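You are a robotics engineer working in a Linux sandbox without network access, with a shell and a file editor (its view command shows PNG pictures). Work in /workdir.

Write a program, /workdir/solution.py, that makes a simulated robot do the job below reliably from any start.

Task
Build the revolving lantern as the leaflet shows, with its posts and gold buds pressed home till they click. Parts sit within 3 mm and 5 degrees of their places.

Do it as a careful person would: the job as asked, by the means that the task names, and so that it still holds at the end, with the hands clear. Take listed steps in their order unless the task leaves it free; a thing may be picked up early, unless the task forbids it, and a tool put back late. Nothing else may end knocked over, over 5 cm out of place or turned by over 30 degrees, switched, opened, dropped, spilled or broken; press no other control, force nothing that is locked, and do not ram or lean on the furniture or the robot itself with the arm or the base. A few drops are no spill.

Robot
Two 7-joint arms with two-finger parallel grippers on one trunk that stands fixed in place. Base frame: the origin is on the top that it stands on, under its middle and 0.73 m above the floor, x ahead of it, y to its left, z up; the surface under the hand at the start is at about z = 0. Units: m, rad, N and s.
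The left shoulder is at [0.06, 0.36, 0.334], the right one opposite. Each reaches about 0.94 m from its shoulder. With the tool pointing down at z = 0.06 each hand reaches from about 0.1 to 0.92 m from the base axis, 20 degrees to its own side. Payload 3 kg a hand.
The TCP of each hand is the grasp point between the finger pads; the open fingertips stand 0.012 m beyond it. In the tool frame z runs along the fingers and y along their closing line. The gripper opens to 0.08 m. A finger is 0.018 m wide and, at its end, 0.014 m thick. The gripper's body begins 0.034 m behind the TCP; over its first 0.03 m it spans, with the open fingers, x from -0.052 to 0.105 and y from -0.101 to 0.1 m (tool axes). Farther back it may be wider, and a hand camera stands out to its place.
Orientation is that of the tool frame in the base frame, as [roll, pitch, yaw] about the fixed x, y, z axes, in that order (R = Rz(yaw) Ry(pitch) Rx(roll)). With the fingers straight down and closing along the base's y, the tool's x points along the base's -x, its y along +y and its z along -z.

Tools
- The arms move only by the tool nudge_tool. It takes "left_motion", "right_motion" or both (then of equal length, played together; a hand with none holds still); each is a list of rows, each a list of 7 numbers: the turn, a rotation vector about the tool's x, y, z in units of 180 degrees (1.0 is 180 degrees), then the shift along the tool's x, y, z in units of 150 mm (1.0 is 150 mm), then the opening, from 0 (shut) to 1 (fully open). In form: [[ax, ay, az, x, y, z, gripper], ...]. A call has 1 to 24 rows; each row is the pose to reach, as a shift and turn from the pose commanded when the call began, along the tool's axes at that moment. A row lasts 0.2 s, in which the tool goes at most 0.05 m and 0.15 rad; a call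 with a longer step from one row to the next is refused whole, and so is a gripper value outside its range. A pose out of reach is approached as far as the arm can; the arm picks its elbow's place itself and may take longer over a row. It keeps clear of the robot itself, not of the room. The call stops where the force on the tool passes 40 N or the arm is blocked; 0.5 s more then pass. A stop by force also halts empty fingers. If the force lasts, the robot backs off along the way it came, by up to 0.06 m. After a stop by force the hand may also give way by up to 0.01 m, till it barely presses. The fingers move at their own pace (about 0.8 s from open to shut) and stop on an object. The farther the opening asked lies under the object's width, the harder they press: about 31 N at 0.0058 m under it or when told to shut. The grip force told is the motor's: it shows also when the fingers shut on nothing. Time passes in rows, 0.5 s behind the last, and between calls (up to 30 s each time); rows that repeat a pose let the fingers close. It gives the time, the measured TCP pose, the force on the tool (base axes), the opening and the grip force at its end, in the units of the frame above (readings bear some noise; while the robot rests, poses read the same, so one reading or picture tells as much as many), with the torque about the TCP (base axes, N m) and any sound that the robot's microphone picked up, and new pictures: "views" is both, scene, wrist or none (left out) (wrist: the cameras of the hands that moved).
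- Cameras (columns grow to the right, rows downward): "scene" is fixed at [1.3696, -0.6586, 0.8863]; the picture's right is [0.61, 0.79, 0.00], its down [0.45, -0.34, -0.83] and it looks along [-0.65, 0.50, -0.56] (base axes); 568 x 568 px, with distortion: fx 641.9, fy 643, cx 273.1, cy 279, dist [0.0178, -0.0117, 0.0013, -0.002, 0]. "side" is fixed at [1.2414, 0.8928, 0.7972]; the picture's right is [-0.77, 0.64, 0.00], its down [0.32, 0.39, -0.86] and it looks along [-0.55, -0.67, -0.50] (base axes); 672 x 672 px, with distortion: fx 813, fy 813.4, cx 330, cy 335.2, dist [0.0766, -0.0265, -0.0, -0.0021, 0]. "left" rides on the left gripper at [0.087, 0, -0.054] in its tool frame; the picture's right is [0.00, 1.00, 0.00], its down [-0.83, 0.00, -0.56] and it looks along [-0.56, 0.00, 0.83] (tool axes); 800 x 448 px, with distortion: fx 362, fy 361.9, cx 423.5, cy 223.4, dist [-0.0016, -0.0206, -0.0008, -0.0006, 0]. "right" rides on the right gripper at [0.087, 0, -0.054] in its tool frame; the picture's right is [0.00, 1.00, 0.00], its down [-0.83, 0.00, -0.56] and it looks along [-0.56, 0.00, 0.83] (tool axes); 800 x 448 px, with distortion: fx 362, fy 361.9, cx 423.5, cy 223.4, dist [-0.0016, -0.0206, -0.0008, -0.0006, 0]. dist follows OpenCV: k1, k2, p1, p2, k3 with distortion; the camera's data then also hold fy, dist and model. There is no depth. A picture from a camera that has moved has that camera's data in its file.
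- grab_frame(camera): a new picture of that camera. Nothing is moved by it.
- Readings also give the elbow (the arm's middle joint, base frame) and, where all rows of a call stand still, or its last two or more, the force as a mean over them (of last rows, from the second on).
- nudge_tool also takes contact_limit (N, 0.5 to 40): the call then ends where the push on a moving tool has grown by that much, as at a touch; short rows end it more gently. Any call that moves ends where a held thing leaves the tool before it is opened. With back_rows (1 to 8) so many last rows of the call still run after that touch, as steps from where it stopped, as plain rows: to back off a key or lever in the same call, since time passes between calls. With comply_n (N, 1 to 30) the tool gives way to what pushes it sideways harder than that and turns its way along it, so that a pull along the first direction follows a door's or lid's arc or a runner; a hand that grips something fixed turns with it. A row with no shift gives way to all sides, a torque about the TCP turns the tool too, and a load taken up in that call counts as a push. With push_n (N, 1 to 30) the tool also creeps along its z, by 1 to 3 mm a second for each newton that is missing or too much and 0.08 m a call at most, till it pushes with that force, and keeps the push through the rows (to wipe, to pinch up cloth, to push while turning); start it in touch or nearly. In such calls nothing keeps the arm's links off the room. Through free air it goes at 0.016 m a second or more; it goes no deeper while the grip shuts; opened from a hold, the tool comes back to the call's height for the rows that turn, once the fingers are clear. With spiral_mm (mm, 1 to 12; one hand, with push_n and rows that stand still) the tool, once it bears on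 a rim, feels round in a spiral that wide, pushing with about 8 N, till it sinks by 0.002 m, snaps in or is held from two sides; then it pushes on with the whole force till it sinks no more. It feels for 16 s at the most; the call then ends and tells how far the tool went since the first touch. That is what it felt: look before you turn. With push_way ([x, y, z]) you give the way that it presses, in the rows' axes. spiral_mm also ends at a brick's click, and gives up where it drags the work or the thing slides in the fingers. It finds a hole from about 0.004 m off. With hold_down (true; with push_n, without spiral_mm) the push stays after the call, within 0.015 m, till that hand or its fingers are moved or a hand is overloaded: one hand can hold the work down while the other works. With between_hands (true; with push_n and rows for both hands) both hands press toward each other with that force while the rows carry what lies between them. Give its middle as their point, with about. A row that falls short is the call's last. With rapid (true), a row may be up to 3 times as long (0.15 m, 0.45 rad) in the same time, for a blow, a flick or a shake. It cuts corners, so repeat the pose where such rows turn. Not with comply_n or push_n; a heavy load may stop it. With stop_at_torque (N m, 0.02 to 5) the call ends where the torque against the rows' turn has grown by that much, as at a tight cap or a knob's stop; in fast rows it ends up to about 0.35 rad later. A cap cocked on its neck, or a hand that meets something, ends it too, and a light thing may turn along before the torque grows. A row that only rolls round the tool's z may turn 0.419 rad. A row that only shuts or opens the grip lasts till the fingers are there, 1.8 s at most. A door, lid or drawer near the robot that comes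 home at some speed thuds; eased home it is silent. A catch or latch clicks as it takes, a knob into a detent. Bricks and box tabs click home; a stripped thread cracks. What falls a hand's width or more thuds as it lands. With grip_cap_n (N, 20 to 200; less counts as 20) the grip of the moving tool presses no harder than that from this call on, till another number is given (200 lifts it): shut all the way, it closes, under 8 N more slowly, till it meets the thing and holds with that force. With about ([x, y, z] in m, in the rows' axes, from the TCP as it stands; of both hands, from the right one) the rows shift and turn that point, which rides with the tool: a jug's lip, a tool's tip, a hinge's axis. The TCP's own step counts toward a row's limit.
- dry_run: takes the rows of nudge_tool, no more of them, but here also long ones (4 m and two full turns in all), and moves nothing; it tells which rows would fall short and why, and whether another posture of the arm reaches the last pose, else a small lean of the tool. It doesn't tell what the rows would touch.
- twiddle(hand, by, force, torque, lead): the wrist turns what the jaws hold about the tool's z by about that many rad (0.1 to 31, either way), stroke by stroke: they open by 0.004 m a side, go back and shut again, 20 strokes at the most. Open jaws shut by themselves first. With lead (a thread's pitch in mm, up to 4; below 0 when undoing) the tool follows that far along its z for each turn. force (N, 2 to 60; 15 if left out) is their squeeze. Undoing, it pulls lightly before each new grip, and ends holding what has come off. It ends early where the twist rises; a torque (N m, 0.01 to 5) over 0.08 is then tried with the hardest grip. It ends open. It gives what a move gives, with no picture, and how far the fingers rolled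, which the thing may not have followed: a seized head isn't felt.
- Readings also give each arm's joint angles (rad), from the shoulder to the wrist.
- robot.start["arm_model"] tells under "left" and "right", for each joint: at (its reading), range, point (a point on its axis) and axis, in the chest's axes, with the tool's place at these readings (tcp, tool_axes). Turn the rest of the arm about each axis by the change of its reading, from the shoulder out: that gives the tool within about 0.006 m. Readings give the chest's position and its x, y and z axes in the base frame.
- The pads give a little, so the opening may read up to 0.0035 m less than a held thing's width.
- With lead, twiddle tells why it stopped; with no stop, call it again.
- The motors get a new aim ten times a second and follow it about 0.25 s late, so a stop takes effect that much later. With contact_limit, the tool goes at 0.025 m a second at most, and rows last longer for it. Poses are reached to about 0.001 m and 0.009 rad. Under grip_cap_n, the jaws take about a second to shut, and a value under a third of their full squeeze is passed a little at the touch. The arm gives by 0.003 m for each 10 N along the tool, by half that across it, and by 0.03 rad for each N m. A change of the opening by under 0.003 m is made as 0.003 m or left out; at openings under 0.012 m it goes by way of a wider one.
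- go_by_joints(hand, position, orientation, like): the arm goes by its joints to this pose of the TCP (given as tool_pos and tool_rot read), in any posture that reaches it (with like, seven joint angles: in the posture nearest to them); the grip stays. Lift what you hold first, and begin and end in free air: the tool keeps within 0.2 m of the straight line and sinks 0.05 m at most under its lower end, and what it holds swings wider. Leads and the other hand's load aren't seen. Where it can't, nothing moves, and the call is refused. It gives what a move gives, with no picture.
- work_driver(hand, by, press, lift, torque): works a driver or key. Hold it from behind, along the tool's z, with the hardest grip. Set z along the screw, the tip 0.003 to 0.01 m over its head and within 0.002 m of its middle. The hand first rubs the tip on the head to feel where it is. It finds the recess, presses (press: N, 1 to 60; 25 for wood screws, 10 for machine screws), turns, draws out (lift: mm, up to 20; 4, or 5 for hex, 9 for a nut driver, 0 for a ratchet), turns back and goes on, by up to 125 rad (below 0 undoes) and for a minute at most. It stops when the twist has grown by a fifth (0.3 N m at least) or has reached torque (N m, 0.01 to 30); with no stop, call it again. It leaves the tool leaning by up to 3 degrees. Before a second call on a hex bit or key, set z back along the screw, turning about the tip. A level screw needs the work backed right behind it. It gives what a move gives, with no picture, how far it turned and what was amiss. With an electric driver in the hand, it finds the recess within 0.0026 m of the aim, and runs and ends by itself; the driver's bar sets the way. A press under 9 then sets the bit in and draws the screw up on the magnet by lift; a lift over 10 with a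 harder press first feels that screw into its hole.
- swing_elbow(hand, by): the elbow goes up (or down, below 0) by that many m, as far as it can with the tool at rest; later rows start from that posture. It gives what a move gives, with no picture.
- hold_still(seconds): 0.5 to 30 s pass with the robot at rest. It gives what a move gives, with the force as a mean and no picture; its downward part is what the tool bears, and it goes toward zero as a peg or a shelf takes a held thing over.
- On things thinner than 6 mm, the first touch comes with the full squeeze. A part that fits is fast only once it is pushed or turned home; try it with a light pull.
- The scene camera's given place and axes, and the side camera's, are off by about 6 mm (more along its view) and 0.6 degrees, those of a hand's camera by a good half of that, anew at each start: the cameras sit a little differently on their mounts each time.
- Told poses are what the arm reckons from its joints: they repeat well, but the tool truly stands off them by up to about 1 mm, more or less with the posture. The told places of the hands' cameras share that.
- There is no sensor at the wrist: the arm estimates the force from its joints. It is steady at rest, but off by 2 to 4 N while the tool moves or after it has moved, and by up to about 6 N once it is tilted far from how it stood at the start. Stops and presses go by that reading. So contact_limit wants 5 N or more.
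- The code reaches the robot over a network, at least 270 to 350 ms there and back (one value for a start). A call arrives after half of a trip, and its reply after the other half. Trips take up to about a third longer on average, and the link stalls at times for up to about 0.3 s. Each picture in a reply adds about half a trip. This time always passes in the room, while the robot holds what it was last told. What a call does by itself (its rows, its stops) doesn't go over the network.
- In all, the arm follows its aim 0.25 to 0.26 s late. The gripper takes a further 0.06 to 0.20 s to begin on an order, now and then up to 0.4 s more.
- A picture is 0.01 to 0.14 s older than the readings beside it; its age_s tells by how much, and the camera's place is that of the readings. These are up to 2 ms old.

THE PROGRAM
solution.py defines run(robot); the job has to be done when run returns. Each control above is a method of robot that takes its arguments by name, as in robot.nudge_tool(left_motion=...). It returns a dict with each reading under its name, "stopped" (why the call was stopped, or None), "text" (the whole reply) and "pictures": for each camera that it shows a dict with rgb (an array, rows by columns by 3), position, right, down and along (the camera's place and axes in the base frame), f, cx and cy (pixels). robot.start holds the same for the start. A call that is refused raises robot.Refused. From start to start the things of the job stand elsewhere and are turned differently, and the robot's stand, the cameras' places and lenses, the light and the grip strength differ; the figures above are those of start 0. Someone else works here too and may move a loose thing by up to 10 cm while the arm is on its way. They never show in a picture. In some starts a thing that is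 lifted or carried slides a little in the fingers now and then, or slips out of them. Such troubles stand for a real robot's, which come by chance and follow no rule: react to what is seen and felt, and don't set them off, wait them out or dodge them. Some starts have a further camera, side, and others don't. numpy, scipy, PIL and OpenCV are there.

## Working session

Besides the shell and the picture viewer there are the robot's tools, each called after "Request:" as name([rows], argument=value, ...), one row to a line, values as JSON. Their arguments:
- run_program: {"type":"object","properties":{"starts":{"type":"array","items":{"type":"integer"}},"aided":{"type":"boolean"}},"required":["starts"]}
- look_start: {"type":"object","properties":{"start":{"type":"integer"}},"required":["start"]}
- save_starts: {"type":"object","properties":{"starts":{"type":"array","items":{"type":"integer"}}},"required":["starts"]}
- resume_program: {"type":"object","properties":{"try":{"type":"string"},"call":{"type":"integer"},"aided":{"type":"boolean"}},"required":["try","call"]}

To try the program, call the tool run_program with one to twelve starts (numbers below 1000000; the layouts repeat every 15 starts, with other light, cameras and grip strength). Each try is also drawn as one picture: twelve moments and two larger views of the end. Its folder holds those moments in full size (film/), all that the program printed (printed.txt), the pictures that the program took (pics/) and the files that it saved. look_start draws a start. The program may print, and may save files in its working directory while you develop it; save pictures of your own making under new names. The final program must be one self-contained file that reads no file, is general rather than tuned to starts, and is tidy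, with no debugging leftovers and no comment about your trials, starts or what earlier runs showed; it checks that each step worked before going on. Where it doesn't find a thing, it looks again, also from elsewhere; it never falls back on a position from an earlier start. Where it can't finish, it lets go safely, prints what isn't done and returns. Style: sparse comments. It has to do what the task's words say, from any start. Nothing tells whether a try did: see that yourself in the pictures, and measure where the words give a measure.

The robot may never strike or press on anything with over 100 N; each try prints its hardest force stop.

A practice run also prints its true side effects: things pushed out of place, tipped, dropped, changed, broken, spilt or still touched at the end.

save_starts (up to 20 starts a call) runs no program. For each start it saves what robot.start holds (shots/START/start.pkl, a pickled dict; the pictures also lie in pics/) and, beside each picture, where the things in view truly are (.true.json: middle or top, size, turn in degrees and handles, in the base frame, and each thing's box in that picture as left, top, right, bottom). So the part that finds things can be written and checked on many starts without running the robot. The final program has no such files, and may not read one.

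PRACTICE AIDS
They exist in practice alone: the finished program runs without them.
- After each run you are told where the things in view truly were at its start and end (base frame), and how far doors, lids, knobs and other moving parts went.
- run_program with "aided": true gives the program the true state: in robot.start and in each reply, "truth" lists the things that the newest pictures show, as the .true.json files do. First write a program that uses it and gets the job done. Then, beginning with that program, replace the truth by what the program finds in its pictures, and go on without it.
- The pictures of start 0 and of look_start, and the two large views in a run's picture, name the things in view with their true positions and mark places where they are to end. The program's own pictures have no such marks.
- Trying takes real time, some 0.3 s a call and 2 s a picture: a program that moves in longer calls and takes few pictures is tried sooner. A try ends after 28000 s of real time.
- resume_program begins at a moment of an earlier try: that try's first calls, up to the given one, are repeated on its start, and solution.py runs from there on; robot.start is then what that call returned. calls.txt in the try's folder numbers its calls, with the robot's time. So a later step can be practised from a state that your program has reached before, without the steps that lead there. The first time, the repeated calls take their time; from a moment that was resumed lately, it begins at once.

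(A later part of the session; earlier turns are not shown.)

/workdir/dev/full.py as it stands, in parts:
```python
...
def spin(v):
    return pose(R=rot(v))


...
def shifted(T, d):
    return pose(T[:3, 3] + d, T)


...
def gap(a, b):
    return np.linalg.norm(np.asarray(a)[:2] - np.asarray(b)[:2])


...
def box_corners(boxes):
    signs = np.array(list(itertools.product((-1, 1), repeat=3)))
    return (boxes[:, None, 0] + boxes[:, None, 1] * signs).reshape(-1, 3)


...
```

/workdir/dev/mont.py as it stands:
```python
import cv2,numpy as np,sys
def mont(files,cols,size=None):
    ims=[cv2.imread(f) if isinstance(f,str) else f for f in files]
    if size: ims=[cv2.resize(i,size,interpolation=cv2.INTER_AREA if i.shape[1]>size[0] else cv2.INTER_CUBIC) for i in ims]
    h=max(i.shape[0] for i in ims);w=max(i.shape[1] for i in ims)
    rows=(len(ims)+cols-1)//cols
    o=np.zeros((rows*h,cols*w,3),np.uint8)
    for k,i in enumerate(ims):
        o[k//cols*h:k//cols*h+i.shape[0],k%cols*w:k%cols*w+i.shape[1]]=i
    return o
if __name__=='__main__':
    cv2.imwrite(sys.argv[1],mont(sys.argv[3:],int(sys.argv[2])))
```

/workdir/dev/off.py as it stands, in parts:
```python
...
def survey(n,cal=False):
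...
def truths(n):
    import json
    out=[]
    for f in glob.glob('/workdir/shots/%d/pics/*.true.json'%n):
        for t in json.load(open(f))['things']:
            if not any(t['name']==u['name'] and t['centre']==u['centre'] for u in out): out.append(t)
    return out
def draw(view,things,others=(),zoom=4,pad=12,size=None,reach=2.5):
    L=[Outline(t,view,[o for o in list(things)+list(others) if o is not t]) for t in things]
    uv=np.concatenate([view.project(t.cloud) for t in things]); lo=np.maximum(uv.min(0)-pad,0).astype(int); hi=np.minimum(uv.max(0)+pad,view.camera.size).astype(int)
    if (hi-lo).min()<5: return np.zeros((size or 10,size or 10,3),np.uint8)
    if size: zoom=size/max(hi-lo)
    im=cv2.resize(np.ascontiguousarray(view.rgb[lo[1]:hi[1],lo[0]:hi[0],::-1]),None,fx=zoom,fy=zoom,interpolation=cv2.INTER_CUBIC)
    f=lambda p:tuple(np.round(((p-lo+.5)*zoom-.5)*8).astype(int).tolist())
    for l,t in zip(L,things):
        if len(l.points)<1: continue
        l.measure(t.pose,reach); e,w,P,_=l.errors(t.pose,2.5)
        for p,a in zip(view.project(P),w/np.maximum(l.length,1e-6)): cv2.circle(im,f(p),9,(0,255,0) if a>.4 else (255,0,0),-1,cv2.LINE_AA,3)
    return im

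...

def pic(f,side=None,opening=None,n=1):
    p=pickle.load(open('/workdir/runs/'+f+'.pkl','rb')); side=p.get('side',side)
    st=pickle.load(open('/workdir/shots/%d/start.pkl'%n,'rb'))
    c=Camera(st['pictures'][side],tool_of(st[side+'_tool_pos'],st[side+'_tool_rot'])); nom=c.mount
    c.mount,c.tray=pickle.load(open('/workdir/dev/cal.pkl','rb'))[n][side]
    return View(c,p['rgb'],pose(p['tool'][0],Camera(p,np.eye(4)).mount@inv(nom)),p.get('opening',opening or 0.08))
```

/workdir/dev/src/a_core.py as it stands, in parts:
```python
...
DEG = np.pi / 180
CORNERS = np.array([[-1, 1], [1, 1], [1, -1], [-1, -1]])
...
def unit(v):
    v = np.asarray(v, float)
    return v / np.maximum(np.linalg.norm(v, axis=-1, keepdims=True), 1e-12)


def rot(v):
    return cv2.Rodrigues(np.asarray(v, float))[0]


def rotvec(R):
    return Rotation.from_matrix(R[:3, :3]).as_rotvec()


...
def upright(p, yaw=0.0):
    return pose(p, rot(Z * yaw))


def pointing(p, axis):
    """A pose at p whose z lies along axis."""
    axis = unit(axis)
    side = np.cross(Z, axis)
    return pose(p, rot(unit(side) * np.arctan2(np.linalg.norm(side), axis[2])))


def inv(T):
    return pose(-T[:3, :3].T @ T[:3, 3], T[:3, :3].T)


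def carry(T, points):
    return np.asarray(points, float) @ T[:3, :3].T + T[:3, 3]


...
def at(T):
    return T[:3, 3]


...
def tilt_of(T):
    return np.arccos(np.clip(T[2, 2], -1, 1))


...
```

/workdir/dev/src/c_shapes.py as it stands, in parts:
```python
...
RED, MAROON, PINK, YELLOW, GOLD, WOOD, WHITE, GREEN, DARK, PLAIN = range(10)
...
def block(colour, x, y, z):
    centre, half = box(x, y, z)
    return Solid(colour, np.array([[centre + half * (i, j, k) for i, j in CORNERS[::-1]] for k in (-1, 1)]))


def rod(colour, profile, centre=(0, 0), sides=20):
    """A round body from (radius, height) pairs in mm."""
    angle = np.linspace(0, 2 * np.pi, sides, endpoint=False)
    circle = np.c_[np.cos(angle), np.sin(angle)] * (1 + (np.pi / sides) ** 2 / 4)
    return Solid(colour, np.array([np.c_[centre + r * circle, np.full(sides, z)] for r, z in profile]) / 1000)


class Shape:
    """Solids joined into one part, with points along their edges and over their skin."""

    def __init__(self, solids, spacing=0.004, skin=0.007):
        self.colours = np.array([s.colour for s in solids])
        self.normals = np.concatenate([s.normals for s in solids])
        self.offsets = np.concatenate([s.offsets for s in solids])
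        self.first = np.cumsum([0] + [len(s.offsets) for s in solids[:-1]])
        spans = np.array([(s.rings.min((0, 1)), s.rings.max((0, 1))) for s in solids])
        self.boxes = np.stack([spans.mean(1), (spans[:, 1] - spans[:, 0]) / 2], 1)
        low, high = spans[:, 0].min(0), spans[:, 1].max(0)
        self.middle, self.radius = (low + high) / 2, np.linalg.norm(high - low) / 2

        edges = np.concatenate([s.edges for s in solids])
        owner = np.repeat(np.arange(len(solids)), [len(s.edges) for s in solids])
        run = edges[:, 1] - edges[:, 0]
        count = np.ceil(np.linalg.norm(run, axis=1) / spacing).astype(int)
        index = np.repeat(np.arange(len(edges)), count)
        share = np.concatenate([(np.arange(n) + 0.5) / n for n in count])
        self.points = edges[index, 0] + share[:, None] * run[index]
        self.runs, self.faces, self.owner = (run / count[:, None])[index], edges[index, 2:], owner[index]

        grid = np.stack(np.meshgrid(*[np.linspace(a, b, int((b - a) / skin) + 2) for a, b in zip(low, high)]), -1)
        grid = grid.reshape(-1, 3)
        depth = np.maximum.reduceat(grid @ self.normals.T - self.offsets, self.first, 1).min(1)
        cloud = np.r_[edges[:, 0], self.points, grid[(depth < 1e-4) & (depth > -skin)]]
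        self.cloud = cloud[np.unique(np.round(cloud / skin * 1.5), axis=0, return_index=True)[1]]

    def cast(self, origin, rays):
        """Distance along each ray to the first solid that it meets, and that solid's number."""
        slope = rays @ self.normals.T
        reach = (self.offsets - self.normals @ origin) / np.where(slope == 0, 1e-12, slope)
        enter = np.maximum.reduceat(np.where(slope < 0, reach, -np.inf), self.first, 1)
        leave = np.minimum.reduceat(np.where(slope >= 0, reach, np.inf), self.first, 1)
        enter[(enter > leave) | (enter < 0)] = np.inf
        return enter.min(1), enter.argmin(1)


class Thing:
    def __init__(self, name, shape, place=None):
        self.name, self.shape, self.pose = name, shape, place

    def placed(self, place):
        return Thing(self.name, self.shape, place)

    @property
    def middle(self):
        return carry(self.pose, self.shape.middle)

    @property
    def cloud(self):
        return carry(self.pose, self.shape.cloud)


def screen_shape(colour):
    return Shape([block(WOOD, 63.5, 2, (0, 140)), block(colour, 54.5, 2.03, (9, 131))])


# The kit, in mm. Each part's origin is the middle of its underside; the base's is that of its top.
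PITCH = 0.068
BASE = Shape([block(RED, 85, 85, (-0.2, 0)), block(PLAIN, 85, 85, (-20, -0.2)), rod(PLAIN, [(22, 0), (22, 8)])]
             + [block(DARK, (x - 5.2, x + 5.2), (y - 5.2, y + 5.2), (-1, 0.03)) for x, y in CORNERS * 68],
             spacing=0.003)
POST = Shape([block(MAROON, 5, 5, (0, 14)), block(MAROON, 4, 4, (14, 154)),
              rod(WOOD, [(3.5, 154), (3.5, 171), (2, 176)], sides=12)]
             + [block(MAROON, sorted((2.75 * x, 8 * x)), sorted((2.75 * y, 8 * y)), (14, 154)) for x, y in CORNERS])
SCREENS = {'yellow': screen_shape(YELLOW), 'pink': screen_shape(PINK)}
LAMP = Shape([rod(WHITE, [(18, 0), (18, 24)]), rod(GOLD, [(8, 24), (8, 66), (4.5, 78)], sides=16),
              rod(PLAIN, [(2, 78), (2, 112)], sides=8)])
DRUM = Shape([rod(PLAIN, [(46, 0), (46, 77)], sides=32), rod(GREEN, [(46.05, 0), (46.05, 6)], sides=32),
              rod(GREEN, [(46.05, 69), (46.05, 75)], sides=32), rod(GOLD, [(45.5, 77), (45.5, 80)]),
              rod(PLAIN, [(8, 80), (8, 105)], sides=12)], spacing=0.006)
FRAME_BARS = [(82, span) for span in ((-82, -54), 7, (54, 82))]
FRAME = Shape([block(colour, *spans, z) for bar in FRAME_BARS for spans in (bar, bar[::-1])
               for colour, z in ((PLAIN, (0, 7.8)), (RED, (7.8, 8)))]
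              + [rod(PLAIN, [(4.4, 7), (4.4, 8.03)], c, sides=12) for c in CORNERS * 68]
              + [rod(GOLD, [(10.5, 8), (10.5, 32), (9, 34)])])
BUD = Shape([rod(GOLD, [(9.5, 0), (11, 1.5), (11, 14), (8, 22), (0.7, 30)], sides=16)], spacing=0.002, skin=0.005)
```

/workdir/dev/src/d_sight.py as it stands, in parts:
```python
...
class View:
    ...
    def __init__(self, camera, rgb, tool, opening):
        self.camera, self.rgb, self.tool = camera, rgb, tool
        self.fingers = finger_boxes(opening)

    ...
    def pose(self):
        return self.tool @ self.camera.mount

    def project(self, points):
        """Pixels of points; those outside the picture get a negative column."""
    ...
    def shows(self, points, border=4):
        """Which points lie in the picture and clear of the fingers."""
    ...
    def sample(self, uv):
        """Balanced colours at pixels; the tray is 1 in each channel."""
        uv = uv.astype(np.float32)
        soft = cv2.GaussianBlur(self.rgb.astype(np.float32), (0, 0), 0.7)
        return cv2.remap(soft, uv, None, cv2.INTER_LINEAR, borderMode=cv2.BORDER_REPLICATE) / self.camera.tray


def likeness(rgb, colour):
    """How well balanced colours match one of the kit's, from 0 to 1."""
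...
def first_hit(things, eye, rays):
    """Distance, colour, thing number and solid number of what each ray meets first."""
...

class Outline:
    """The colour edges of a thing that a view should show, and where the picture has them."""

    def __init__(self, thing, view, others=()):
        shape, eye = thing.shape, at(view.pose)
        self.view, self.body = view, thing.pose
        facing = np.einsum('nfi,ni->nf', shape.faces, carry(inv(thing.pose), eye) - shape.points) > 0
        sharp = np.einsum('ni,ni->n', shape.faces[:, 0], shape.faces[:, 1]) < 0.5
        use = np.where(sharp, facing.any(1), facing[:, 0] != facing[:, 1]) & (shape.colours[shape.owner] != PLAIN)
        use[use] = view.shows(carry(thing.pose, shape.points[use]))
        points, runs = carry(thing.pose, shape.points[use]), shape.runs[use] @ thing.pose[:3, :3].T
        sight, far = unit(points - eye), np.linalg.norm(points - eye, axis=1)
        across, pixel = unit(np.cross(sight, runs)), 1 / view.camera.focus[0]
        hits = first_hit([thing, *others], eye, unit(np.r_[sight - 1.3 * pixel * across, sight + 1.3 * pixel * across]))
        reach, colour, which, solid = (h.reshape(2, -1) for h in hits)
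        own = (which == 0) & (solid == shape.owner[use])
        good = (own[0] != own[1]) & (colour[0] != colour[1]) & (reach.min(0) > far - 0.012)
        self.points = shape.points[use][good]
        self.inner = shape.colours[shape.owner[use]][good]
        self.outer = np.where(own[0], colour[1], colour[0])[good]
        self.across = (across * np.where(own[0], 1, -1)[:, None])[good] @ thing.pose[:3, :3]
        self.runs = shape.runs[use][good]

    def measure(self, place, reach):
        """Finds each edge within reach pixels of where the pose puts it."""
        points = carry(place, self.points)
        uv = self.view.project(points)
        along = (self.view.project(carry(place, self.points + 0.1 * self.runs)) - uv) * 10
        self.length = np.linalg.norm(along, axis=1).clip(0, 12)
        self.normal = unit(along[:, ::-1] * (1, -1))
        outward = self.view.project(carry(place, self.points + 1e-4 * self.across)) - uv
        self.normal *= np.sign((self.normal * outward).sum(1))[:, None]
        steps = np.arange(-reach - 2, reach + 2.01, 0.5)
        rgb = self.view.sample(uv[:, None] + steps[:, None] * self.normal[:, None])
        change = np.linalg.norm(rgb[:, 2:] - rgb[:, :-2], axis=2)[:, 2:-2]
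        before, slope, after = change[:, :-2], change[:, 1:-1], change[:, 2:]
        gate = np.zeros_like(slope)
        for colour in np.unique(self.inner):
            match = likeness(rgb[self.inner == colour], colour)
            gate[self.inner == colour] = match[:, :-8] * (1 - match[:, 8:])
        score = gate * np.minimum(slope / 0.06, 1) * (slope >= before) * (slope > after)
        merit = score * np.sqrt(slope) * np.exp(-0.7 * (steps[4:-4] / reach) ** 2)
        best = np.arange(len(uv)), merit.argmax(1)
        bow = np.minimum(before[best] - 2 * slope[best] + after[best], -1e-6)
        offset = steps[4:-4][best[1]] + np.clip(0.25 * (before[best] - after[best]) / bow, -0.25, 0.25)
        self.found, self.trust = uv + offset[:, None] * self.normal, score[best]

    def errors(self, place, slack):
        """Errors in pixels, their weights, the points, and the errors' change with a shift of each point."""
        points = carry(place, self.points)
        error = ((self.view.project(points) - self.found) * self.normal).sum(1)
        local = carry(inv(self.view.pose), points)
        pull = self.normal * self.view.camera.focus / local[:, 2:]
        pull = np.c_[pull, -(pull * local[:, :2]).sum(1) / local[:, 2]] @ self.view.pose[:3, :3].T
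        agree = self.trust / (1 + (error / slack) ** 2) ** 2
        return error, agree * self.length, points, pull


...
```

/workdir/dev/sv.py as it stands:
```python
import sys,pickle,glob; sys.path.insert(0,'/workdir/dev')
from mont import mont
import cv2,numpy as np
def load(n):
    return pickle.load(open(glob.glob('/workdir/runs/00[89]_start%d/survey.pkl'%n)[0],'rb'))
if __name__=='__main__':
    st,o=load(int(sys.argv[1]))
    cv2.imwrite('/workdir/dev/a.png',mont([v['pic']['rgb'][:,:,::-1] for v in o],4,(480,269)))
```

View /workdir/dev/a.png

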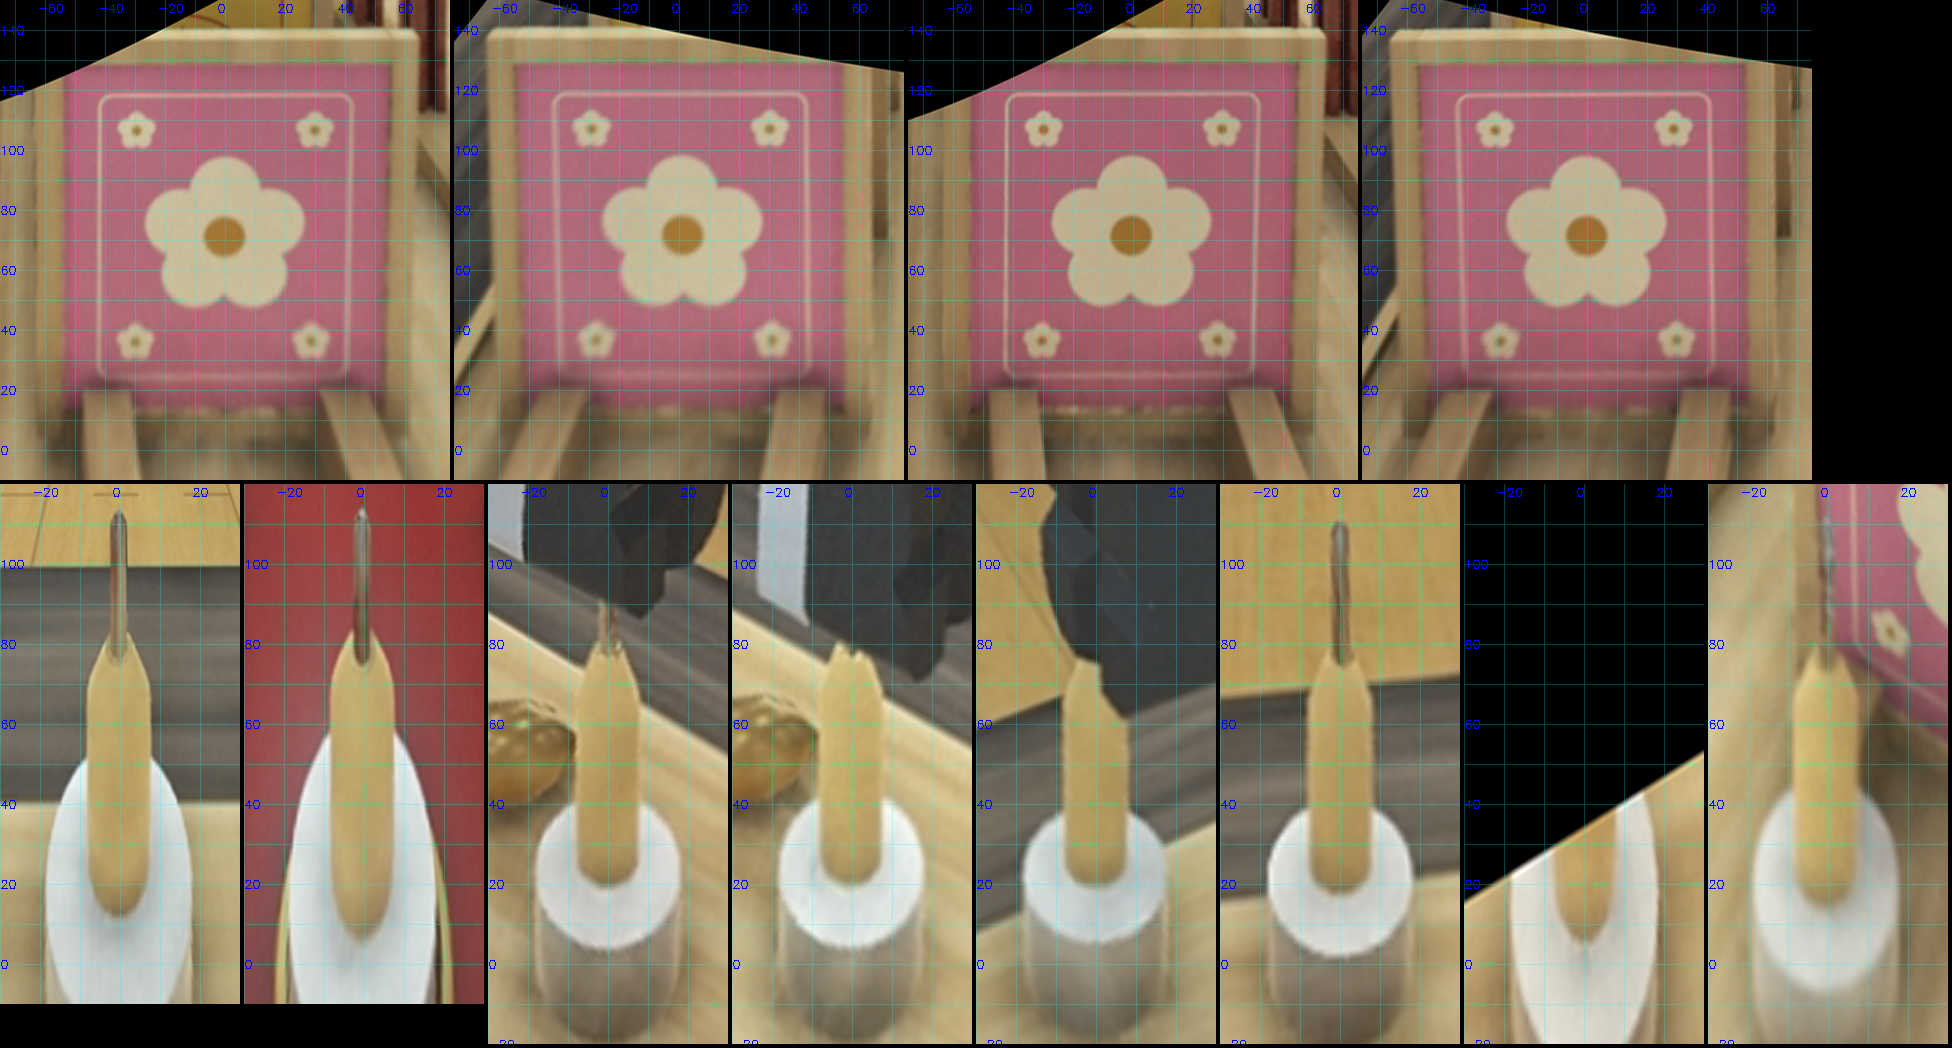

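```bash
cd /workdir
python3 - <<'E'
import re
s=open('dev/src/c_shapes.py').read()
a=s.index('class Shape:'); b=s.index('    def cast(')
s=s[:a]+'''class Shape:
    """Solids joined into one part, with points along their edges and over their skin."""

    def __init__(self, solids, spacing=0.004, skin=0.007):
        self.solids = solids
        self.colours = np.array([s.colour for s in solids])
        self.normals = np.concatenate([s.normals for s in solids])
        self.offsets = np.concatenate([s.offsets for s in solids])
        self.first = np.cumsum([0] + [len(s.offsets) for s in solids[:-1]])
        spans = np.array([(s.rings.min((0, 1)), s.rings.max((0, 1))) for s in solids])
        self.boxes = np.stack([spans.mean(1), (spans[:, 1] - spans[:, 0]) / 2], 1)
        low, high = spans[:, 0].min(0), spans[:, 1].max(0)
        self.middle, self.radius = (low + high) / 2, np.linalg.norm(high - low) / 2

        edges = np.concatenate([s.edges for s in solids])
        owner = np.repeat(np.arange(len(solids)), [len(s.edges) for s in solids])
        run = edges[:, 1] - edges[:, 0]
        count = np.ceil(np.linalg.norm(run, axis=1) / spacing).astype(int)
        index = np.repeat(np.arange(len(edges)), count)
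        share = np.concatenate([(np.arange(n) + 0.5) / n for n in count])
        self.points = edges[index, 0] + share[:, None] * run[index]
        self.runs, self.faces, self.owner = (run / count[:, None])[index], edges[index, 2:], owner[index]

        grid = np.stack(np.meshgrid(*[np.linspace(a, b, int((b - a) / skin) + 2) for a, b in zip(low, high)]), -1)
        grid = grid.reshape(-1, 3)
        depth = np.maximum.reduceat(grid @ self.normals.T - self.offsets, self.first, 1).min(1)
        cloud = np.r_[edges[:, 0], self.points, grid[(depth < 1e-4) & (depth > -skin)]]
        self.cloud = cloud[np.unique(np.round(cloud / skin * 1.5), axis=0, return_index=True)[1]]

'''+s[b:s.index('class Thing:')]+'''class Thing:
    """A shape at a place."""

    def __init__(self, shape, place):
        self.shape, self.pose = shape, place

    def moved(self, move):
        return Thing(self.shape, move @ self.pose)

    @property
    def middle(self):
        return carry(self.pose, self.shape.middle)

    @property
    def cloud(self):
        return carry(self.pose, self.shape.cloud)


def screen_shape(colour):
    return Shape([block(colour, 54, 2.03, (12, 130)), block(WOOD, 63.5, 2, (0, 140))])


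# The kit, in mm. Each part's origin is the middle of its underside; the base's and the tray's, of their top.
PITCH = 0.068
BASE = Shape([block(RED, 85, 85, (-0.2, 0)), block(PLAIN, 85, 85, (-20, -0.2)), rod(PLAIN, [(22, 0), (22, 8)])]
             + [block(DARK, (x - 5.4, x + 5.4), (y - 5.4, y + 5.4), (-1, 0.03)) for x, y in CORNERS * 68],
             spacing=0.003)
POST = Shape([block(MAROON, sorted((2.75 * x, 8 * x)), sorted((2.75 * y, 8 * y)), (14, 154)) for x, y in CORNERS]
             + [block(MAROON, 5, 5, (0, 14)), block(MAROON, 4, 4, (14, 154)),
                rod(WOOD, [(3.5, 154), (3.5, 171), (2, 176)], sides=12)])
YELLOW_SCREEN, PINK_SCREEN = screen_shape(YELLOW), screen_shape(PINK)
LAMP = Shape([rod(WHITE, [(18, 23.8), (18, 24), (8, 27)]), rod(GOLD, [(8, 27), (8, 66), (4.5, 78)], sides=16),
              rod(WHITE, [(18, 0), (18, 21)]), rod(PLAIN, [(18, 21), (18, 23.8)]),
              rod(PLAIN, [(2, 78), (2, 112)], sides=8)])
DRUM = Shape([rod(GOLD, [(45.5, 83), (45.5, 86)]), rod(PLAIN, [(46, 0), (46, 83)], sides=32),
              rod(GREEN, [(46.05, 2), (46.05, 8.5)], sides=32), rod(GREEN, [(46.05, 74), (46.05, 81)], sides=32),
              rod(PLAIN, [(8, 86), (8, 105)], sides=12)], spacing=0.006)
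FRAME_BARS = [(82, span) for span in ((-82, -54), 7, (54, 82))]
FRAME = Shape([block(colour, *spans, z) for colour, z in ((RED, (7.8, 8)), (PLAIN, (0, 7.8)))
               for bar in FRAME_BARS for spans in (bar, bar[::-1])]
              + [rod(PLAIN, [(4.4, 7), (4.4, 8.03)], c, sides=12) for c in CORNERS * 68]
              + [rod(GOLD, [(10.5, 8), (10.5, 32), (9, 34)])])
BUD = Shape([rod(GOLD, [(9.5, 0), (11, 1.5), (11, 14), (8, 22), (0.7, 30)], sides=16)], spacing=0.002, skin=0.005)
TRAY = Shape([block(WOOD, 160, 430, (-12, 0)), block(WOOD, (-160, -152), 430, (0, 8))], spacing=0.008, skin=0.012)
LEAFLET = Shape([block(WHITE, (-1, 0), 210, (0, 30)), block(WHITE, (-1, 0), 210, (30, 297))], spacing=0.008, skin=0.012)
POST_RACK = Shape([block(WOOD, 15, 28, (-2, 14))])
SCREEN_RACK = Shape([block(WOOD, span, 28, (-4, 20)) for span in ((-50, -32), (32, 50))])
'''
open('dev/src/c_shapes.py','w').write(s)

s=open('dev/src/a_core.py').read()
a=s.index('def pointing'); b=s.index('def inv(')
s=s[:a]+'''def pointing(p, axis):
    """A pose at p whose z lies along axis and whose y is level."""
    axis = unit(axis)
    return pose(p, rot(Z * np.arctan2(axis[1], axis[0])) @ rot(Y * np.arccos(np.clip(axis[2], -1, 1))))


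'''+s[b:]
open('dev/src/a_core.py','w').write(s)

s=open('dev/src/d_sight.py').read()
s=s.replace('''        self.camera, self.rgb, self.tool = camera, rgb, tool
''','''        self.camera, self.tool = camera, tool
        self.rgb = cv2.GaussianBlur(np.ascontiguousarray(rgb, np.uint8), (0, 0), 0.7)
''')
s=s.replace('''        uv = uv.astype(np.float32)
        soft = cv2.GaussianBlur(self.rgb.astype(np.float32), (0, 0), 0.7)
        return cv2.remap(soft, uv, None, cv2.INTER_LINEAR, borderMode=cv2.BORDER_REPLICATE) / self.camera.tray
''','''        rgb = cv2.remap(self.rgb, uv.astype(np.float32), None, cv2.INTER_LINEAR, borderMode=cv2.BORDER_REPLICATE)
        return rgb / self.camera.tray.astype(np.float32)
''')
a=s.index('class Outline:')
s=s[:a]+'''class Outline:
    """The colour edges of a thing that a view should show, and where the picture has them."""

    def __init__(self, thing, view, others):
        shape, eye = thing.shape, at(view.pose)
        self.view = view
        facing = np.einsum('nfi,ni->nf', shape.faces, carry(inv(thing.pose), eye) - shape.points) > 0
        sharp = np.einsum('ni,ni->n', shape.faces[:, 0], shape.faces[:, 1]) < 0.5
        use = np.where(sharp, facing.any(1), facing[:, 0] != facing[:, 1]) & (shape.colours[shape.owner] != PLAIN)
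        use[use] = view.shows(carry(thing.pose, shape.points[use]))
        points, runs = carry(thing.pose, shape.points[use]), shape.runs[use] @ thing.pose[:3, :3].T
        sight, far = unit(points - eye), np.linalg.norm(points - eye, axis=1)
        across, pixel = unit(np.cross(sight, runs)), 1 / view.camera.focus[0]
        hits = first_hit([thing, *others], eye, unit(np.r_[sight - 1.3 * pixel * across, sight + 1.3 * pixel * across]))
        reach, colour, which, solid = (h.reshape(2, -1) for h in hits)
        own = (which == 0) & (solid == shape.owner[use])
        good = (own[0] != own[1]) & (colour[0] != colour[1]) & (reach.min(0) > far - 0.012)
        self.points, self.runs = points[good], runs[good]
        self.colours = shape.colours[shape.owner[use]][good]
        self.across = (across * np.where(own[0], 1, -1)[:, None])[good]

    def measure(self, move, reach):
        """Finds each edge within reach pixels of where it is expected after the move."""
        uv, ahead, beside = self.view.project(
            carry(move, [self.points, self.points + 0.1 * self.runs, self.points + 1e-4 * self.across]))
        self.length = (np.linalg.norm(ahead - uv, axis=1) * 10).clip(0, 12)
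        self.normal = unit((ahead - uv)[:, ::-1] * (1, -1))
        self.normal *= np.sign((self.normal * (beside - uv)).sum(1))[:, None]
        steps = np.arange(-reach - 2, reach + 2.01, 0.5)
        rgb = self.view.sample(uv[:, None] + steps[:, None] * self.normal[:, None])
        change = np.linalg.norm(rgb[:, 2:] - rgb[:, :-2], axis=2)[:, 2:-2]
        before, slope, after = change[:, :-2], change[:, 1:-1], change[:, 2:]
        gate = np.zeros_like(slope)
        for colour in np.unique(self.colours):
            match = likeness(rgb[self.colours == colour], colour)
            gate[self.colours == colour] = match[:, :-8] * (1 - match[:, 8:])
        score = gate * np.minimum(slope / 0.06, 1) * (slope >= before) * (slope > after)
        merit = score * np.sqrt(slope) * np.exp(-0.7 * (steps[4:-4] / reach) ** 2)
        best = np.arange(len(uv)), merit.argmax(1)
        bow = np.minimum(before[best] - 2 * slope[best] + after[best], -1e-6)
        offset = steps[4:-4][best[1]] + np.clip(0.25 * (before[best] - after[best]) / bow, -0.25, 0.25)
        self.found, self.trust = uv + offset[:, None] * self.normal, score[best]

    def errors(self, move, slack):
        """Errors in pixels, their weights, the points, and the errors' change with a shift of each point."""
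        points = carry(move, self.points)
        error = ((self.view.project(points) - self.found) * self.normal).sum(1)
        seen = self.view.pose
        local = carry(inv(seen), points)
        pull = self.normal * self.view.camera.focus / local[:, 2:]
        pull = np.c_[pull, -(pull * local[:, :2]).sum(1) / local[:, 2]] @ seen[:3, :3].T
        return error, self.length * self.trust / (1 + (error / slack) ** 2) ** 2, points, pull


def outlines(group, views, others):
    lines = (Outline(t, view, [o for o in (*group, *others) if o is not t]) for t in group for view in views)
    return [line for line in lines if len(line.points) > 3]


def support(lines, move=np.eye(4)):
    """The share of the expected edges that the pictures have."""
    for line in lines:
        line.measure(move, 2.5)
    return sum(line.errors(move, 2.5)[1].sum() for line in lines) / (sum(line.length.sum() for line in lines) + 20)


def fit(group, views, others, spread, pivot=None, reaches=(10, 5, 2.5)):
    """The rigid move that brings things to where the pictures have them, and its support.

    spread: how far they may be off, in mm along and degrees about the pivot's axes."""
    pivot = pose(group[0].middle) if pivot is None else pivot
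    stiffness = np.diag(1 / (np.array(spread) * np.repeat([0.001, DEG], 3)) ** 2)
    state, move = np.zeros(6), np.eye(4)
    for reach in reaches:
        lines, undo = outlines([t.moved(move) for t in group], views, others), inv(move)
        for line in lines:
            line.measure(np.eye(4), reach)
        for slack in (reach, reach / 2, reach / 2) if lines else ():
            error, weight, points, pull = map(np.concatenate, zip(*(l.errors(move @ undo, slack) for l in lines)))
            J = np.c_[pull @ pivot[:3, :3], np.cross(points - at(move @ pivot), pull) @ pivot[:3, :3]]
            state -= np.linalg.solve(J.T * weight @ J / 6 + stiffness, J.T @ (weight * error) / 6 + stiffness @ state)
            move = pivot @ pose(state[:3], rot(state[3:])) @ inv(pivot)
    return move, support(lines, move @ undo)


def calibrate(camera, views, base, others):
    """Corrects the camera's mount from several views of the base; gives the base's pose and support."""
    place = base.pose
    stiffness = np.diag(1 / np.r_[[0.01] * 3, [0.02] * 3, [0.05] * 3, 0.004, 0.004, 0.1] ** 2)
    state = np.zeros(12)
    for reach in (24, 16, 8, 4, 2.5, 2.5):
        lines, undo = outlines([Thing(base.shape, place)], views, others), inv(place)
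        for line in lines:
            line.measure(np.eye(4), reach)
        for slack in (reach, reach / 2, reach / 3) if lines else ():
            A, b = stiffness.copy(), stiffness @ state
            for line in lines:
                error, weight, points, pull = line.errors(place @ undo, slack)
                seen = line.view.pose
                J = np.c_[-pull @ seen[:3, :3], -np.cross(points - at(seen), pull) @ seen[:3, :3],
                          pull, np.cross(points - at(place), pull)]
                A, b = A + J.T * weight @ J / 6, b + J.T @ (weight * error) / 6
            step = -np.linalg.solve(A, b)
            state += step
            camera.mount = camera.mount @ pose(step[:3], rot(step[3:6]))
            place = pose(at(place) + step[6:9], rot(step[9:]) @ place[:3, :3])
    return place, support(lines, place @ undo)
'''
open('dev/src/d_sight.py','w').write(s)

s=open('dev/off.py').read()
s=s[:s.index('def draw(')]+'''def draw(view,things,others=(),zoom=4,pad=12,size=None,reach=2.5,whole=False):
    L=outlines(things,[view],others)
    uv=np.concatenate([view.project(t.cloud) for t in things]); lo=np.maximum(uv.min(0)-pad,0).astype(int); hi=np.minimum(uv.max(0)+pad,view.camera.size).astype(int)
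    if whole: lo,hi=np.zeros(2,int),view.camera.size
    if (hi-lo).min()<5: return np.zeros((size or 10,size or 10,3),np.uint8)
    if size: zoom=size/max(hi-lo)
    im=cv2.resize(np.ascontiguousarray(view.rgb[lo[1]:hi[1],lo[0]:hi[0],::-1]),None,fx=zoom,fy=zoom,interpolation=cv2.INTER_CUBIC)
    f=lambda p:tuple(np.round(((p-lo+.5)*zoom-.5)*8).astype(int).tolist())
    for l in L:
        l.measure(np.eye(4),reach); e,w,P,_=l.errors(np.eye(4),2.5)
        for p,a in zip(view.project(P),w/np.maximum(l.length,1e-6)): cv2.circle(im,f(p),9,(0,255,0) if a>.4 else (255,0,0),-1,cv2.LINE_AA,3)
    return im

def true_things(n,by):
    out=[('base',BASE,upright([0.475,by,0.04])),('tray',TRAY,upright([0.475,by,0.012]))]
    for t in truths(n):
        c=np.array(t['centre']); y=t['yaw']*DEG; nm=t['name']
        if 'post' in nm: out+=[('post',POST,upright(c-Z*0.088)),('rack',POST_RACK,upright(c-Z*0.088))]
        if 'screen' in nm: out+=[(nm,YELLOW_SCREEN if 'yel' in nm else PINK_SCREEN,upright(c-Z*0.07)),('rack',SCREEN_RACK,upright(c-Z*0.07))]
        if 'frame' in nm: out.append(('frame',FRAME,upright(c-Z*0.017,y)))
        for k,S,h in (('lamp',LAMP,.056),('drum',DRUM,.0525),('bud',BUD,.015)):
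            if k in nm:
                a=t['tilt']*DEG; d=rot(Z*(y-np.pi/2))@X
                if k=='drum': d=X
                if k=='lamp' and a>1: d=-Y
                ax=Z*np.cos(a)+d*np.sin(a); out.append((k,S,pointing(c-h*ax,ax)))
    T=[Thing(S,P) for _,S,P in out]
    for t,o in zip(T,out): t.name=o[0]
    return T

'''+s[s.index('def pic('):]
open('dev/off.py','w').write(s)
E
cat > dev/t9.py <<'E'
from off import *
R={}
for n in range(15):
    st,cams,V,by=survey(n,True); T=true_things(n,by)
    for t in T:
        if t.name in('rack',): continue
        t0=time.time(); M,s=fit([t],V,[o for o in T if o is not t],[4,4,4,5,5,5],reaches=(5,2.5)); u=t.moved(M)
        nm=t.name+(' lying' if t.name in('lamp',) and tilt_of(t.pose)>1 else '')
        d=(u.middle-t.middle)*1e3
        if t.name=='bud' or 'lying' in nm: d=d@t.pose[:3,:3]
        R.setdefault(nm,[]).append(np.r_[d,rotvec(M)/DEG,s,time.time()-t0])
for k,v in R.items(): v=np.array(v); print('%-14s'%k,v.mean(0),v.std(0)[:6],v[:,6].min().round(2))
E
cd dev && python3 t9.py
```

```text
base           [-0.02  0.01 -0.7  -0.11  0.07 -0.01  0.87  0.13] [0.25 0.36 0.32 0.11 0.09 0.04] 0.82
tray           [ 0.56  0.03 -2.61  0.02  0.02 -0.01  0.84  0.12] [0.31 0.48 0.34 0.05 0.15 0.04] 0.78
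lamp           [-0.2   0.46 -0.05 -0.32 -0.11 -0.4   0.45  0.08] [0.59 0.47 0.58 0.23 0.35 1.21] 0.39
drum           [ 0.01 -0.28 -1.47 -0.16 -0.03  0.52  0.67  0.09] [0.27 0.57 0.42 0.24 0.21 1.95] 0.62
yellow screen  [ 0.34 -0.07 -0.01 -2.09 -0.05 -0.    0.73  0.07] [0.37 0.39 0.38 0.24 0.15 0.13] 0.66
pink screen    [ 0.42 -0.34  0.12 -2.27 -0.06  0.    0.73  0.08] [0.35 0.39 0.37 0.3  0.12 0.14] 0.68
frame          [-0.05 -0.02 -0.79 -0.06  0.02 -0.09  0.73  0.16] [0.28 0.46 0.43 0.08 0.12 0.23] 0.59
post           [-0.13  0.38  0.89  0.16 -0.03  2.31  0.68  0.12] [0.32 0.5  0.42 0.12 0.12 1.74] 0.58
bud            [ 0.5  -0.1   1.78 -0.39  0.17  0.28  0.58  0.05] [0.94 0.67 2.3  2.68 2.73 4.79] 0.27
lamp lying     [ 0.49  0.36  1.12  2.39 -0.8  -6.91  0.53  0.05] [2.83 0.47 0.88 1.73 2.29 4.03] 0.34
```

```bash
cd /workdir && cat > dev/src/e_search.py <<'E'


# ---------------------------------------------------------------- searching

CELL = 0.004


def cover(view, things):
    """For each pixel, the height in cm of the tallest known thing that shows there; fingers count as 255."""
    patches = []
    for thing in things:
        for solid in thing.shape.solids:
            corners = carry(thing.pose, solid.rings.reshape(-1, 3))
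            patches.append((int(corners[:, 2].max() * 100) + 1, corners))
    patches += [(255, carry(view.tool, box_corners(b[None] + [[0], [0.002]]))) for b in view.fingers]
    heights = np.zeros(view.camera.size[::-1], np.uint8)
    seen = view.pose
    for height, corners in sorted(patches, key=lambda patch: patch[0]):
        if ((corners - at(seen)) @ seen[:3, 2]).min() > 0.005:
            cv2.fillConvexPoly(heights, cv2.convexHull(view.project(corners).astype(np.int32)), max(height, 0))
    return cv2.dilate(heights, np.ones((5, 5), np.uint8))


class Chart:
    """Maps of how much each place looks like a colour, over all views that have it clear of known things."""

    def __init__(self, views, known, low, high):
        self.views, self.covers, self.maps = views, [cover(view, known) for view in views], {}
        self.grid = np.stack(np.meshgrid(*[np.arange(a, b, CELL) for a, b in zip(low, high)], [0.0]), -1)[:, :, 0]

    def map(self, colour, z):
        key = colour, round(z / CELL)
        if key not in self.maps:
            points = self.grid + Z * key[1] * CELL
            total, count = np.zeros(points.shape[:2]), 0.5
            for view, heights in zip(self.views, self.covers):
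                uv = view.project(points[::4, ::4]) if False else view.project(points)
                uv = uv.astype(np.float32)
                clear = cv2.remap(heights, uv, None, cv2.INTER_NEAREST, borderValue=255) < max(z * 100, 0.5)
                total[clear] += likeness(view.sample(uv)[clear], colour)
                count = count + clear
            self.maps[key] = (total / count).astype(np.float32)
        return self.maps[key]

    def match(self, solids, stance):
        """How well solids in this stance stand out from their surroundings at each place."""
        layers = {}
        for solid in solids:
            corners = carry(stance, solid.rings.reshape(-1, 3))
            low, high = corners[:, 2].min(), corners[:, 2].max()
            layers.setdefault((solid.colour, round(max((low + high) / 2, high - 0.012), 3)), []).append(corners[:, :2])
        score = 0
        for (colour, z), outlines_ in layers.items():
            half = int(np.abs(np.concatenate(outlines_)).max() / CELL) + 5
            inside = np.zeros((2 * half + 1, 2 * half + 1), np.uint8)
            for corners in outlines_:
                hull = cv2.convexHull(np.round((corners / CELL + half) * 16).astype(np.int32))
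                cv2.fillConvexPoly(inside, hull, 1, shift=4)
            ring = cv2.dilate(inside, np.ones((7, 7), np.uint8)) - inside
            kernel = inside / inside.sum() - ring / ring.sum()
            score = score + cv2.filter2D(self.map(colour, z), -1, kernel, borderType=cv2.BORDER_REPLICATE)
        return score / len(layers)

    def peaks(self, solids, stances, count, least=0.08):
        """The likeliest places, each with its stances, the best first."""
        scores = np.array([self.match(solids, stance) for stance in stances])
        best = scores.max(0)
        rows, columns = np.nonzero((best == ndimage.maximum_filter(best, 9)) & (best > least))
        for k in np.argsort(-best[rows, columns])[:count]:
            i, j = rows[k], columns[k]
            around = np.s_[max(i - 3, 0):i + 4, max(j - 3, 0):j + 4]
            local = scores[:, around[0], around[1]].reshape(len(stances), -1)
            places = self.grid[around].reshape(-1, 3)[local.argmax(1)]
            yield best[i, j], [shifted(stances[s], places[s]) for s in np.argsort(-local.max(1))]
E
cat > dev/t10.py <<'E'
from off import *
def stand(S,z,yaws=(0,)): return [upright([0,0,z],y*DEG) for y in yaws]
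def lie(S,z,tilt,n=8):
    out=[]
    for a in np.arange(n)*2*np.pi/n:
        P=spin(Z*a)@spin(Y*tilt*DEG); c=carry(P,S.cloud); m=carry(P,S.middle)
        out.append(shifted(P,[-m[0],-m[1],z-c[:,2].min()]))
    return out
K={'base':(BASE.solids[:1],stand(BASE,.04,range(0,90,10))),'frame':(FRAME.solids[:6],stand(FRAME,.012,range(0,90,10))),'drum':(DRUM.solids[:1],stand(DRUM,.012)),
 'post':(POST.solids[:4],stand(POST,.014)),'yellow screen':(YELLOW_SCREEN.solids[:1],stand(0,.016)),'pink screen':(PINK_SCREEN.solids[:1],stand(0,.016)),
 'lamp':(LAMP.solids[:2],stand(0,.012)+lie(LAMP,0.0,95,12)),'bud':(BUD.solids,stand(0,.006)+lie(BUD,.006,90))}
for n in map(int,sys.argv[1:]):
    st,cams,V,by=survey(n,True); T=true_things(n,by); known=[]; s='%d'%n
    for k,(sol,stn) in K.items():
        t0=time.time(); ch=Chart(V,known,(0.2,-0.7),(0.75,0.7)); tr=[t for t in T if t.name==k]
        s+=' | '+k[:5]
        for sc,P in ch.peaks(sol,stn,len(tr)+2):
            d=min(gap(carry(P[0],t.shape.middle),t.middle) for t in tr)*1e3
            s+=' %.2f(%d)'%(sc,d) if d<15 else ' %.2fX'%sc
        known+=tr
        if k=='post' : known+=[t for t in T if t.name=='rack']
    print(s,round(time.time()-t0,1))
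E
cd dev && time python3 t10.py 0 1 2 3 4 5 6 7 8 9 10 11 12 13 14
```

```text
0 | base 0.86(1) 0.33X 0.24X | frame 0.65(1) 0.30X 0.30X | drum 0.39X 0.29X 0.24X | post 0.39X 0.33(2) 0.32(2) 0.31(2) 0.29(1) 0.27X | yello 0.35(2) 0.21(6) 0.13X 0.10X | pink  0.35(2) 0.27(4) 0.20X 0.09X | lamp 0.42(3) 0.35X 0.34X | bud 0.82(1) 0.80(1) 0.77(4) 0.66(11) 0.43X 0.32X 0.3
1 | base 0.87(1) 0.35X 0.35X | frame 0.61(4) 0.28X 0.28X | drum 0.69(2) 0.35X 0.29X | post 0.36(2) 0.35(1) 0.32X 0.31(3) 0.30(2) 0.23X | yello 0.33(2) 0.30(2) 0.20X 0.13X | pink  0.24(2) 0.19(4) 0.19X 0.17X | lamp 0.46(0) 0.32X 0.31X | bud 0.78(4) 0.77(5) 0.75(3) 0.72(5) 0.37X 0.28X 0.3
2 | base 0.86(3) 0.86(3) 0.32X | frame 0.66(2) 0.31X 0.29X | drum 0.36X 0.28X 0.27X | post 0.33X 0.33(2) 0.33(4) 0.30(3) 0.29X 0.28(3) | yello 0.34(2) 0.25(6) 0.13X 0.11X | pink  0.35(2) 0.28(1) 0.23X 0.12X | lamp 0.44(2) 0.33X 0.33X | bud 0.76(3) 0.76(4) 0.73(4) 0.73(6) 0.48X 0.32X 0.3
3 | base 0.86(1) 0.35X 0.35X | frame 0.60(0) 0.29X 0.28X | drum 0.66(2) 0.36X 0.31X | post 0.35(2) 0.35(1) 0.34(3) 0.29(2) 0.29X 0.24X | yello 0.35X 0.31(3) 0.29(2) 0.17X | pink  0.23(4) 0.22X 0.22X 0.18(6) | lamp 0.34X 0.33(2) 0.33X | bud 0.76(3) 0.75(3) 0.75(3) 0.69(5) 0.46X 0.28X 0.3
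4 | base 0.86(3) 0.86(3) 0.31X | frame 0.66(4) 0.32X 0.30X | drum 0.65(2) 0.38X 0.26X | post 0.38(2) 0.35(2) 0.33(2) 0.32X 0.30(1) 0.25X | yello 0.35(2) 0.22(6) 0.15X 0.15X | pink  0.26(2) 0.26(1) 0.09X 0.09X | lamp 0.34X 0.34(3) 0.34X | bud 0.80(2) 0.78(5) 0.69(1) 0.68(4) 0.47X 0.32X 0.3
5 | base 0.87(3) 0.87(3) 0.33X | frame 0.66(4) 0.32X 0.31X | drum 0.62(3) 0.36X 0.29X | post 0.35(2) 0.32(1) 0.31(2) 0.30(3) 0.27X 0.24X | yello 0.32(2) 0.32(2) 0.32X 0.13X | pink  0.19(2) 0.18(4) 0.18X 0.18X | lamp 0.46(5) 0.40X 0.38X | bud 0.81(5) 0.70(4) 0.65(5) 0.64(5) 0.42X 0.27X 0.3
6 | base 0.87(3) 0.87(3) 0.35X | frame 0.55(2) 0.28X 0.26X | drum 0.66(2) 0.38X 0.29X | post 0.37(2) 0.35X 0.32(2) 0.32(2) 0.29(4) 0.27X | yello 0.34(3) 0.31(2) 0.14X 0.12X | pink  0.30(2) 0.19(4) 0.18X 0.17X | lamp 0.47(1) 0.34X 0.33X | bud 0.80(2) 0.77(2) 0.76(5) 0.67(1) 0.36X 0.32X 0.3
7 | base 0.87(3) 0.87(3) 0.34X | frame 0.66(1) 0.32X 0.30X | drum 0.65(2) 0.33X 0.33X | post 0.33X 0.31(3) 0.29(2) 0.29X 0.29(2) 0.28X | yello 0.35(2) 0.31(6) 0.16X 0.16X | pink  0.35(2) 0.26(4) 0.24X 0.24X | lamp 0.47(2) 0.35X 0.32X | bud 0.79(2) 0.76(4) 0.75(2) 0.50X 0.37(2) 0.28X 0.3
8 | base 0.86(4) 0.86(4) 0.32X | frame 0.69(0) 0.31X 0.31X | drum 0.35X 0.27X 0.23X | post 0.34(2) 0.34(1) 0.33(2) 0.30(2) 0.28X 0.27X | yello 0.39(2) 0.23(6) 0.15X 0.15X | pink  0.30(2) 0.23(4) 0.22X 0.22X | lamp 0.48(2) 0.34X 0.33X | bud 0.83(3) 0.82(2) 0.76(5) 0.65(6) 0.48X 0.33X 0.3
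9 | base 0.87(1) 0.36X 0.36X | frame 0.59(2) 0.29X 0.26X | drum 0.68(1) 0.39X 0.29X | post 0.35X 0.32(2) 0.31(2) 0.30(3) 0.28(2) 0.26X | yello 0.34(3) 0.25(3) 0.14X 0.14X | pink  0.34(2) 0.23(7) 0.23(7) 0.17X | lamp 0.46(2) 0.33X 0.32X | bud 0.79(3) 0.78(2) 0.67(2) 0.61(4) 0.36X 0.32X 0.3
10 | base 0.87(3) 0.87(3) 0.41X | frame 0.68(2) 0.31X 0.30X | drum 0.66(0) 0.35X 0.26X | post 0.34(2) 0.34(1) 0.32X 0.31(2) 0.31(2) 0.25X | yello 0.34(2) 0.34(2) 0.14X 0.13X | pink  0.27X 0.26(2) 0.22(4) 0.21X | lamp 0.48(4) 0.38X 0.33X | bud 0.79(4) 0.75(2) 0.74(2) 0.63(5) 0.42X 0.31X 0.3
11 | base 0.87(3) 0.33X 0.13X | frame 0.60(4) 0.32X 0.27X | drum 0.64(3) 0.35X 0.30X | post 0.35(2) 0.33(1) 0.32(3) 0.32(2) 0.27X 0.25X | yello 0.32(2) 0.27(2) 0.12X 0.11X | pink  0.21(8) 0.18X 0.17(6) 0.14X | lamp 0.44(2) 0.40X 0.36X | bud 0.78(5) 0.74(4) 0.73(0) 0.68(10) 0.42X 0.30X 0.2
12 | base 0.86(3) 0.86(3) 0.37X | frame 0.64(3) 0.31X 0.28X | drum 0.69(2) 0.36X 0.28X | post 0.36(2) 0.36(1) 0.32(3) 0.31(2) 0.31X 0.27X | yello 0.31(2) 0.30(3) 0.30X 0.13X | pink  0.23(1) 0.18X 0.17(6) 0.15X | lamp 0.50(5) 0.33X 0.32X | bud 0.79(3) 0.78(2) 0.67(1) 0.58(6) 0.46X 0.29X 0.3
13 | base 0.87(3) 0.87(3) 0.38X | frame 0.68(7) 0.32X 0.32X | drum 0.70(1) 0.36X 0.23X | post 0.36(2) 0.33X 0.33(1) 0.31(3) 0.29(2) 0.29X | yello 0.30(2) 0.30(3) 0.17X 0.17X | pink  0.26(4) 0.20X 0.20X 0.19(2) | lamp 0.53(5) 0.36X 0.32X | bud 0.78(3) 0.77(3) 0.73(6) 0.59(7) 0.41X 0.34X 0.3
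14 | base 0.86(3) 0.86(3) 0.34X | frame 0.65(1) 0.31X 0.30X | drum 0.68(1) 0.36X 0.31X | post 0.34X 0.33(2) 0.32(1) 0.31(8) 0.29(2) 0.26X | yello 0.34(2) 0.29(3) 0.14X 0.11X | pink  0.28(2) 0.27(4) 0.22X 0.22X | lamp 0.46(1) 0.35X 0.33X | bud 0.72(6) 0.70(2) 0.60(3) 0.58(8) 0.46X 0.28X 0.3
real	0m23.867s
user	0m23.740s
sys	0m0.206s
```

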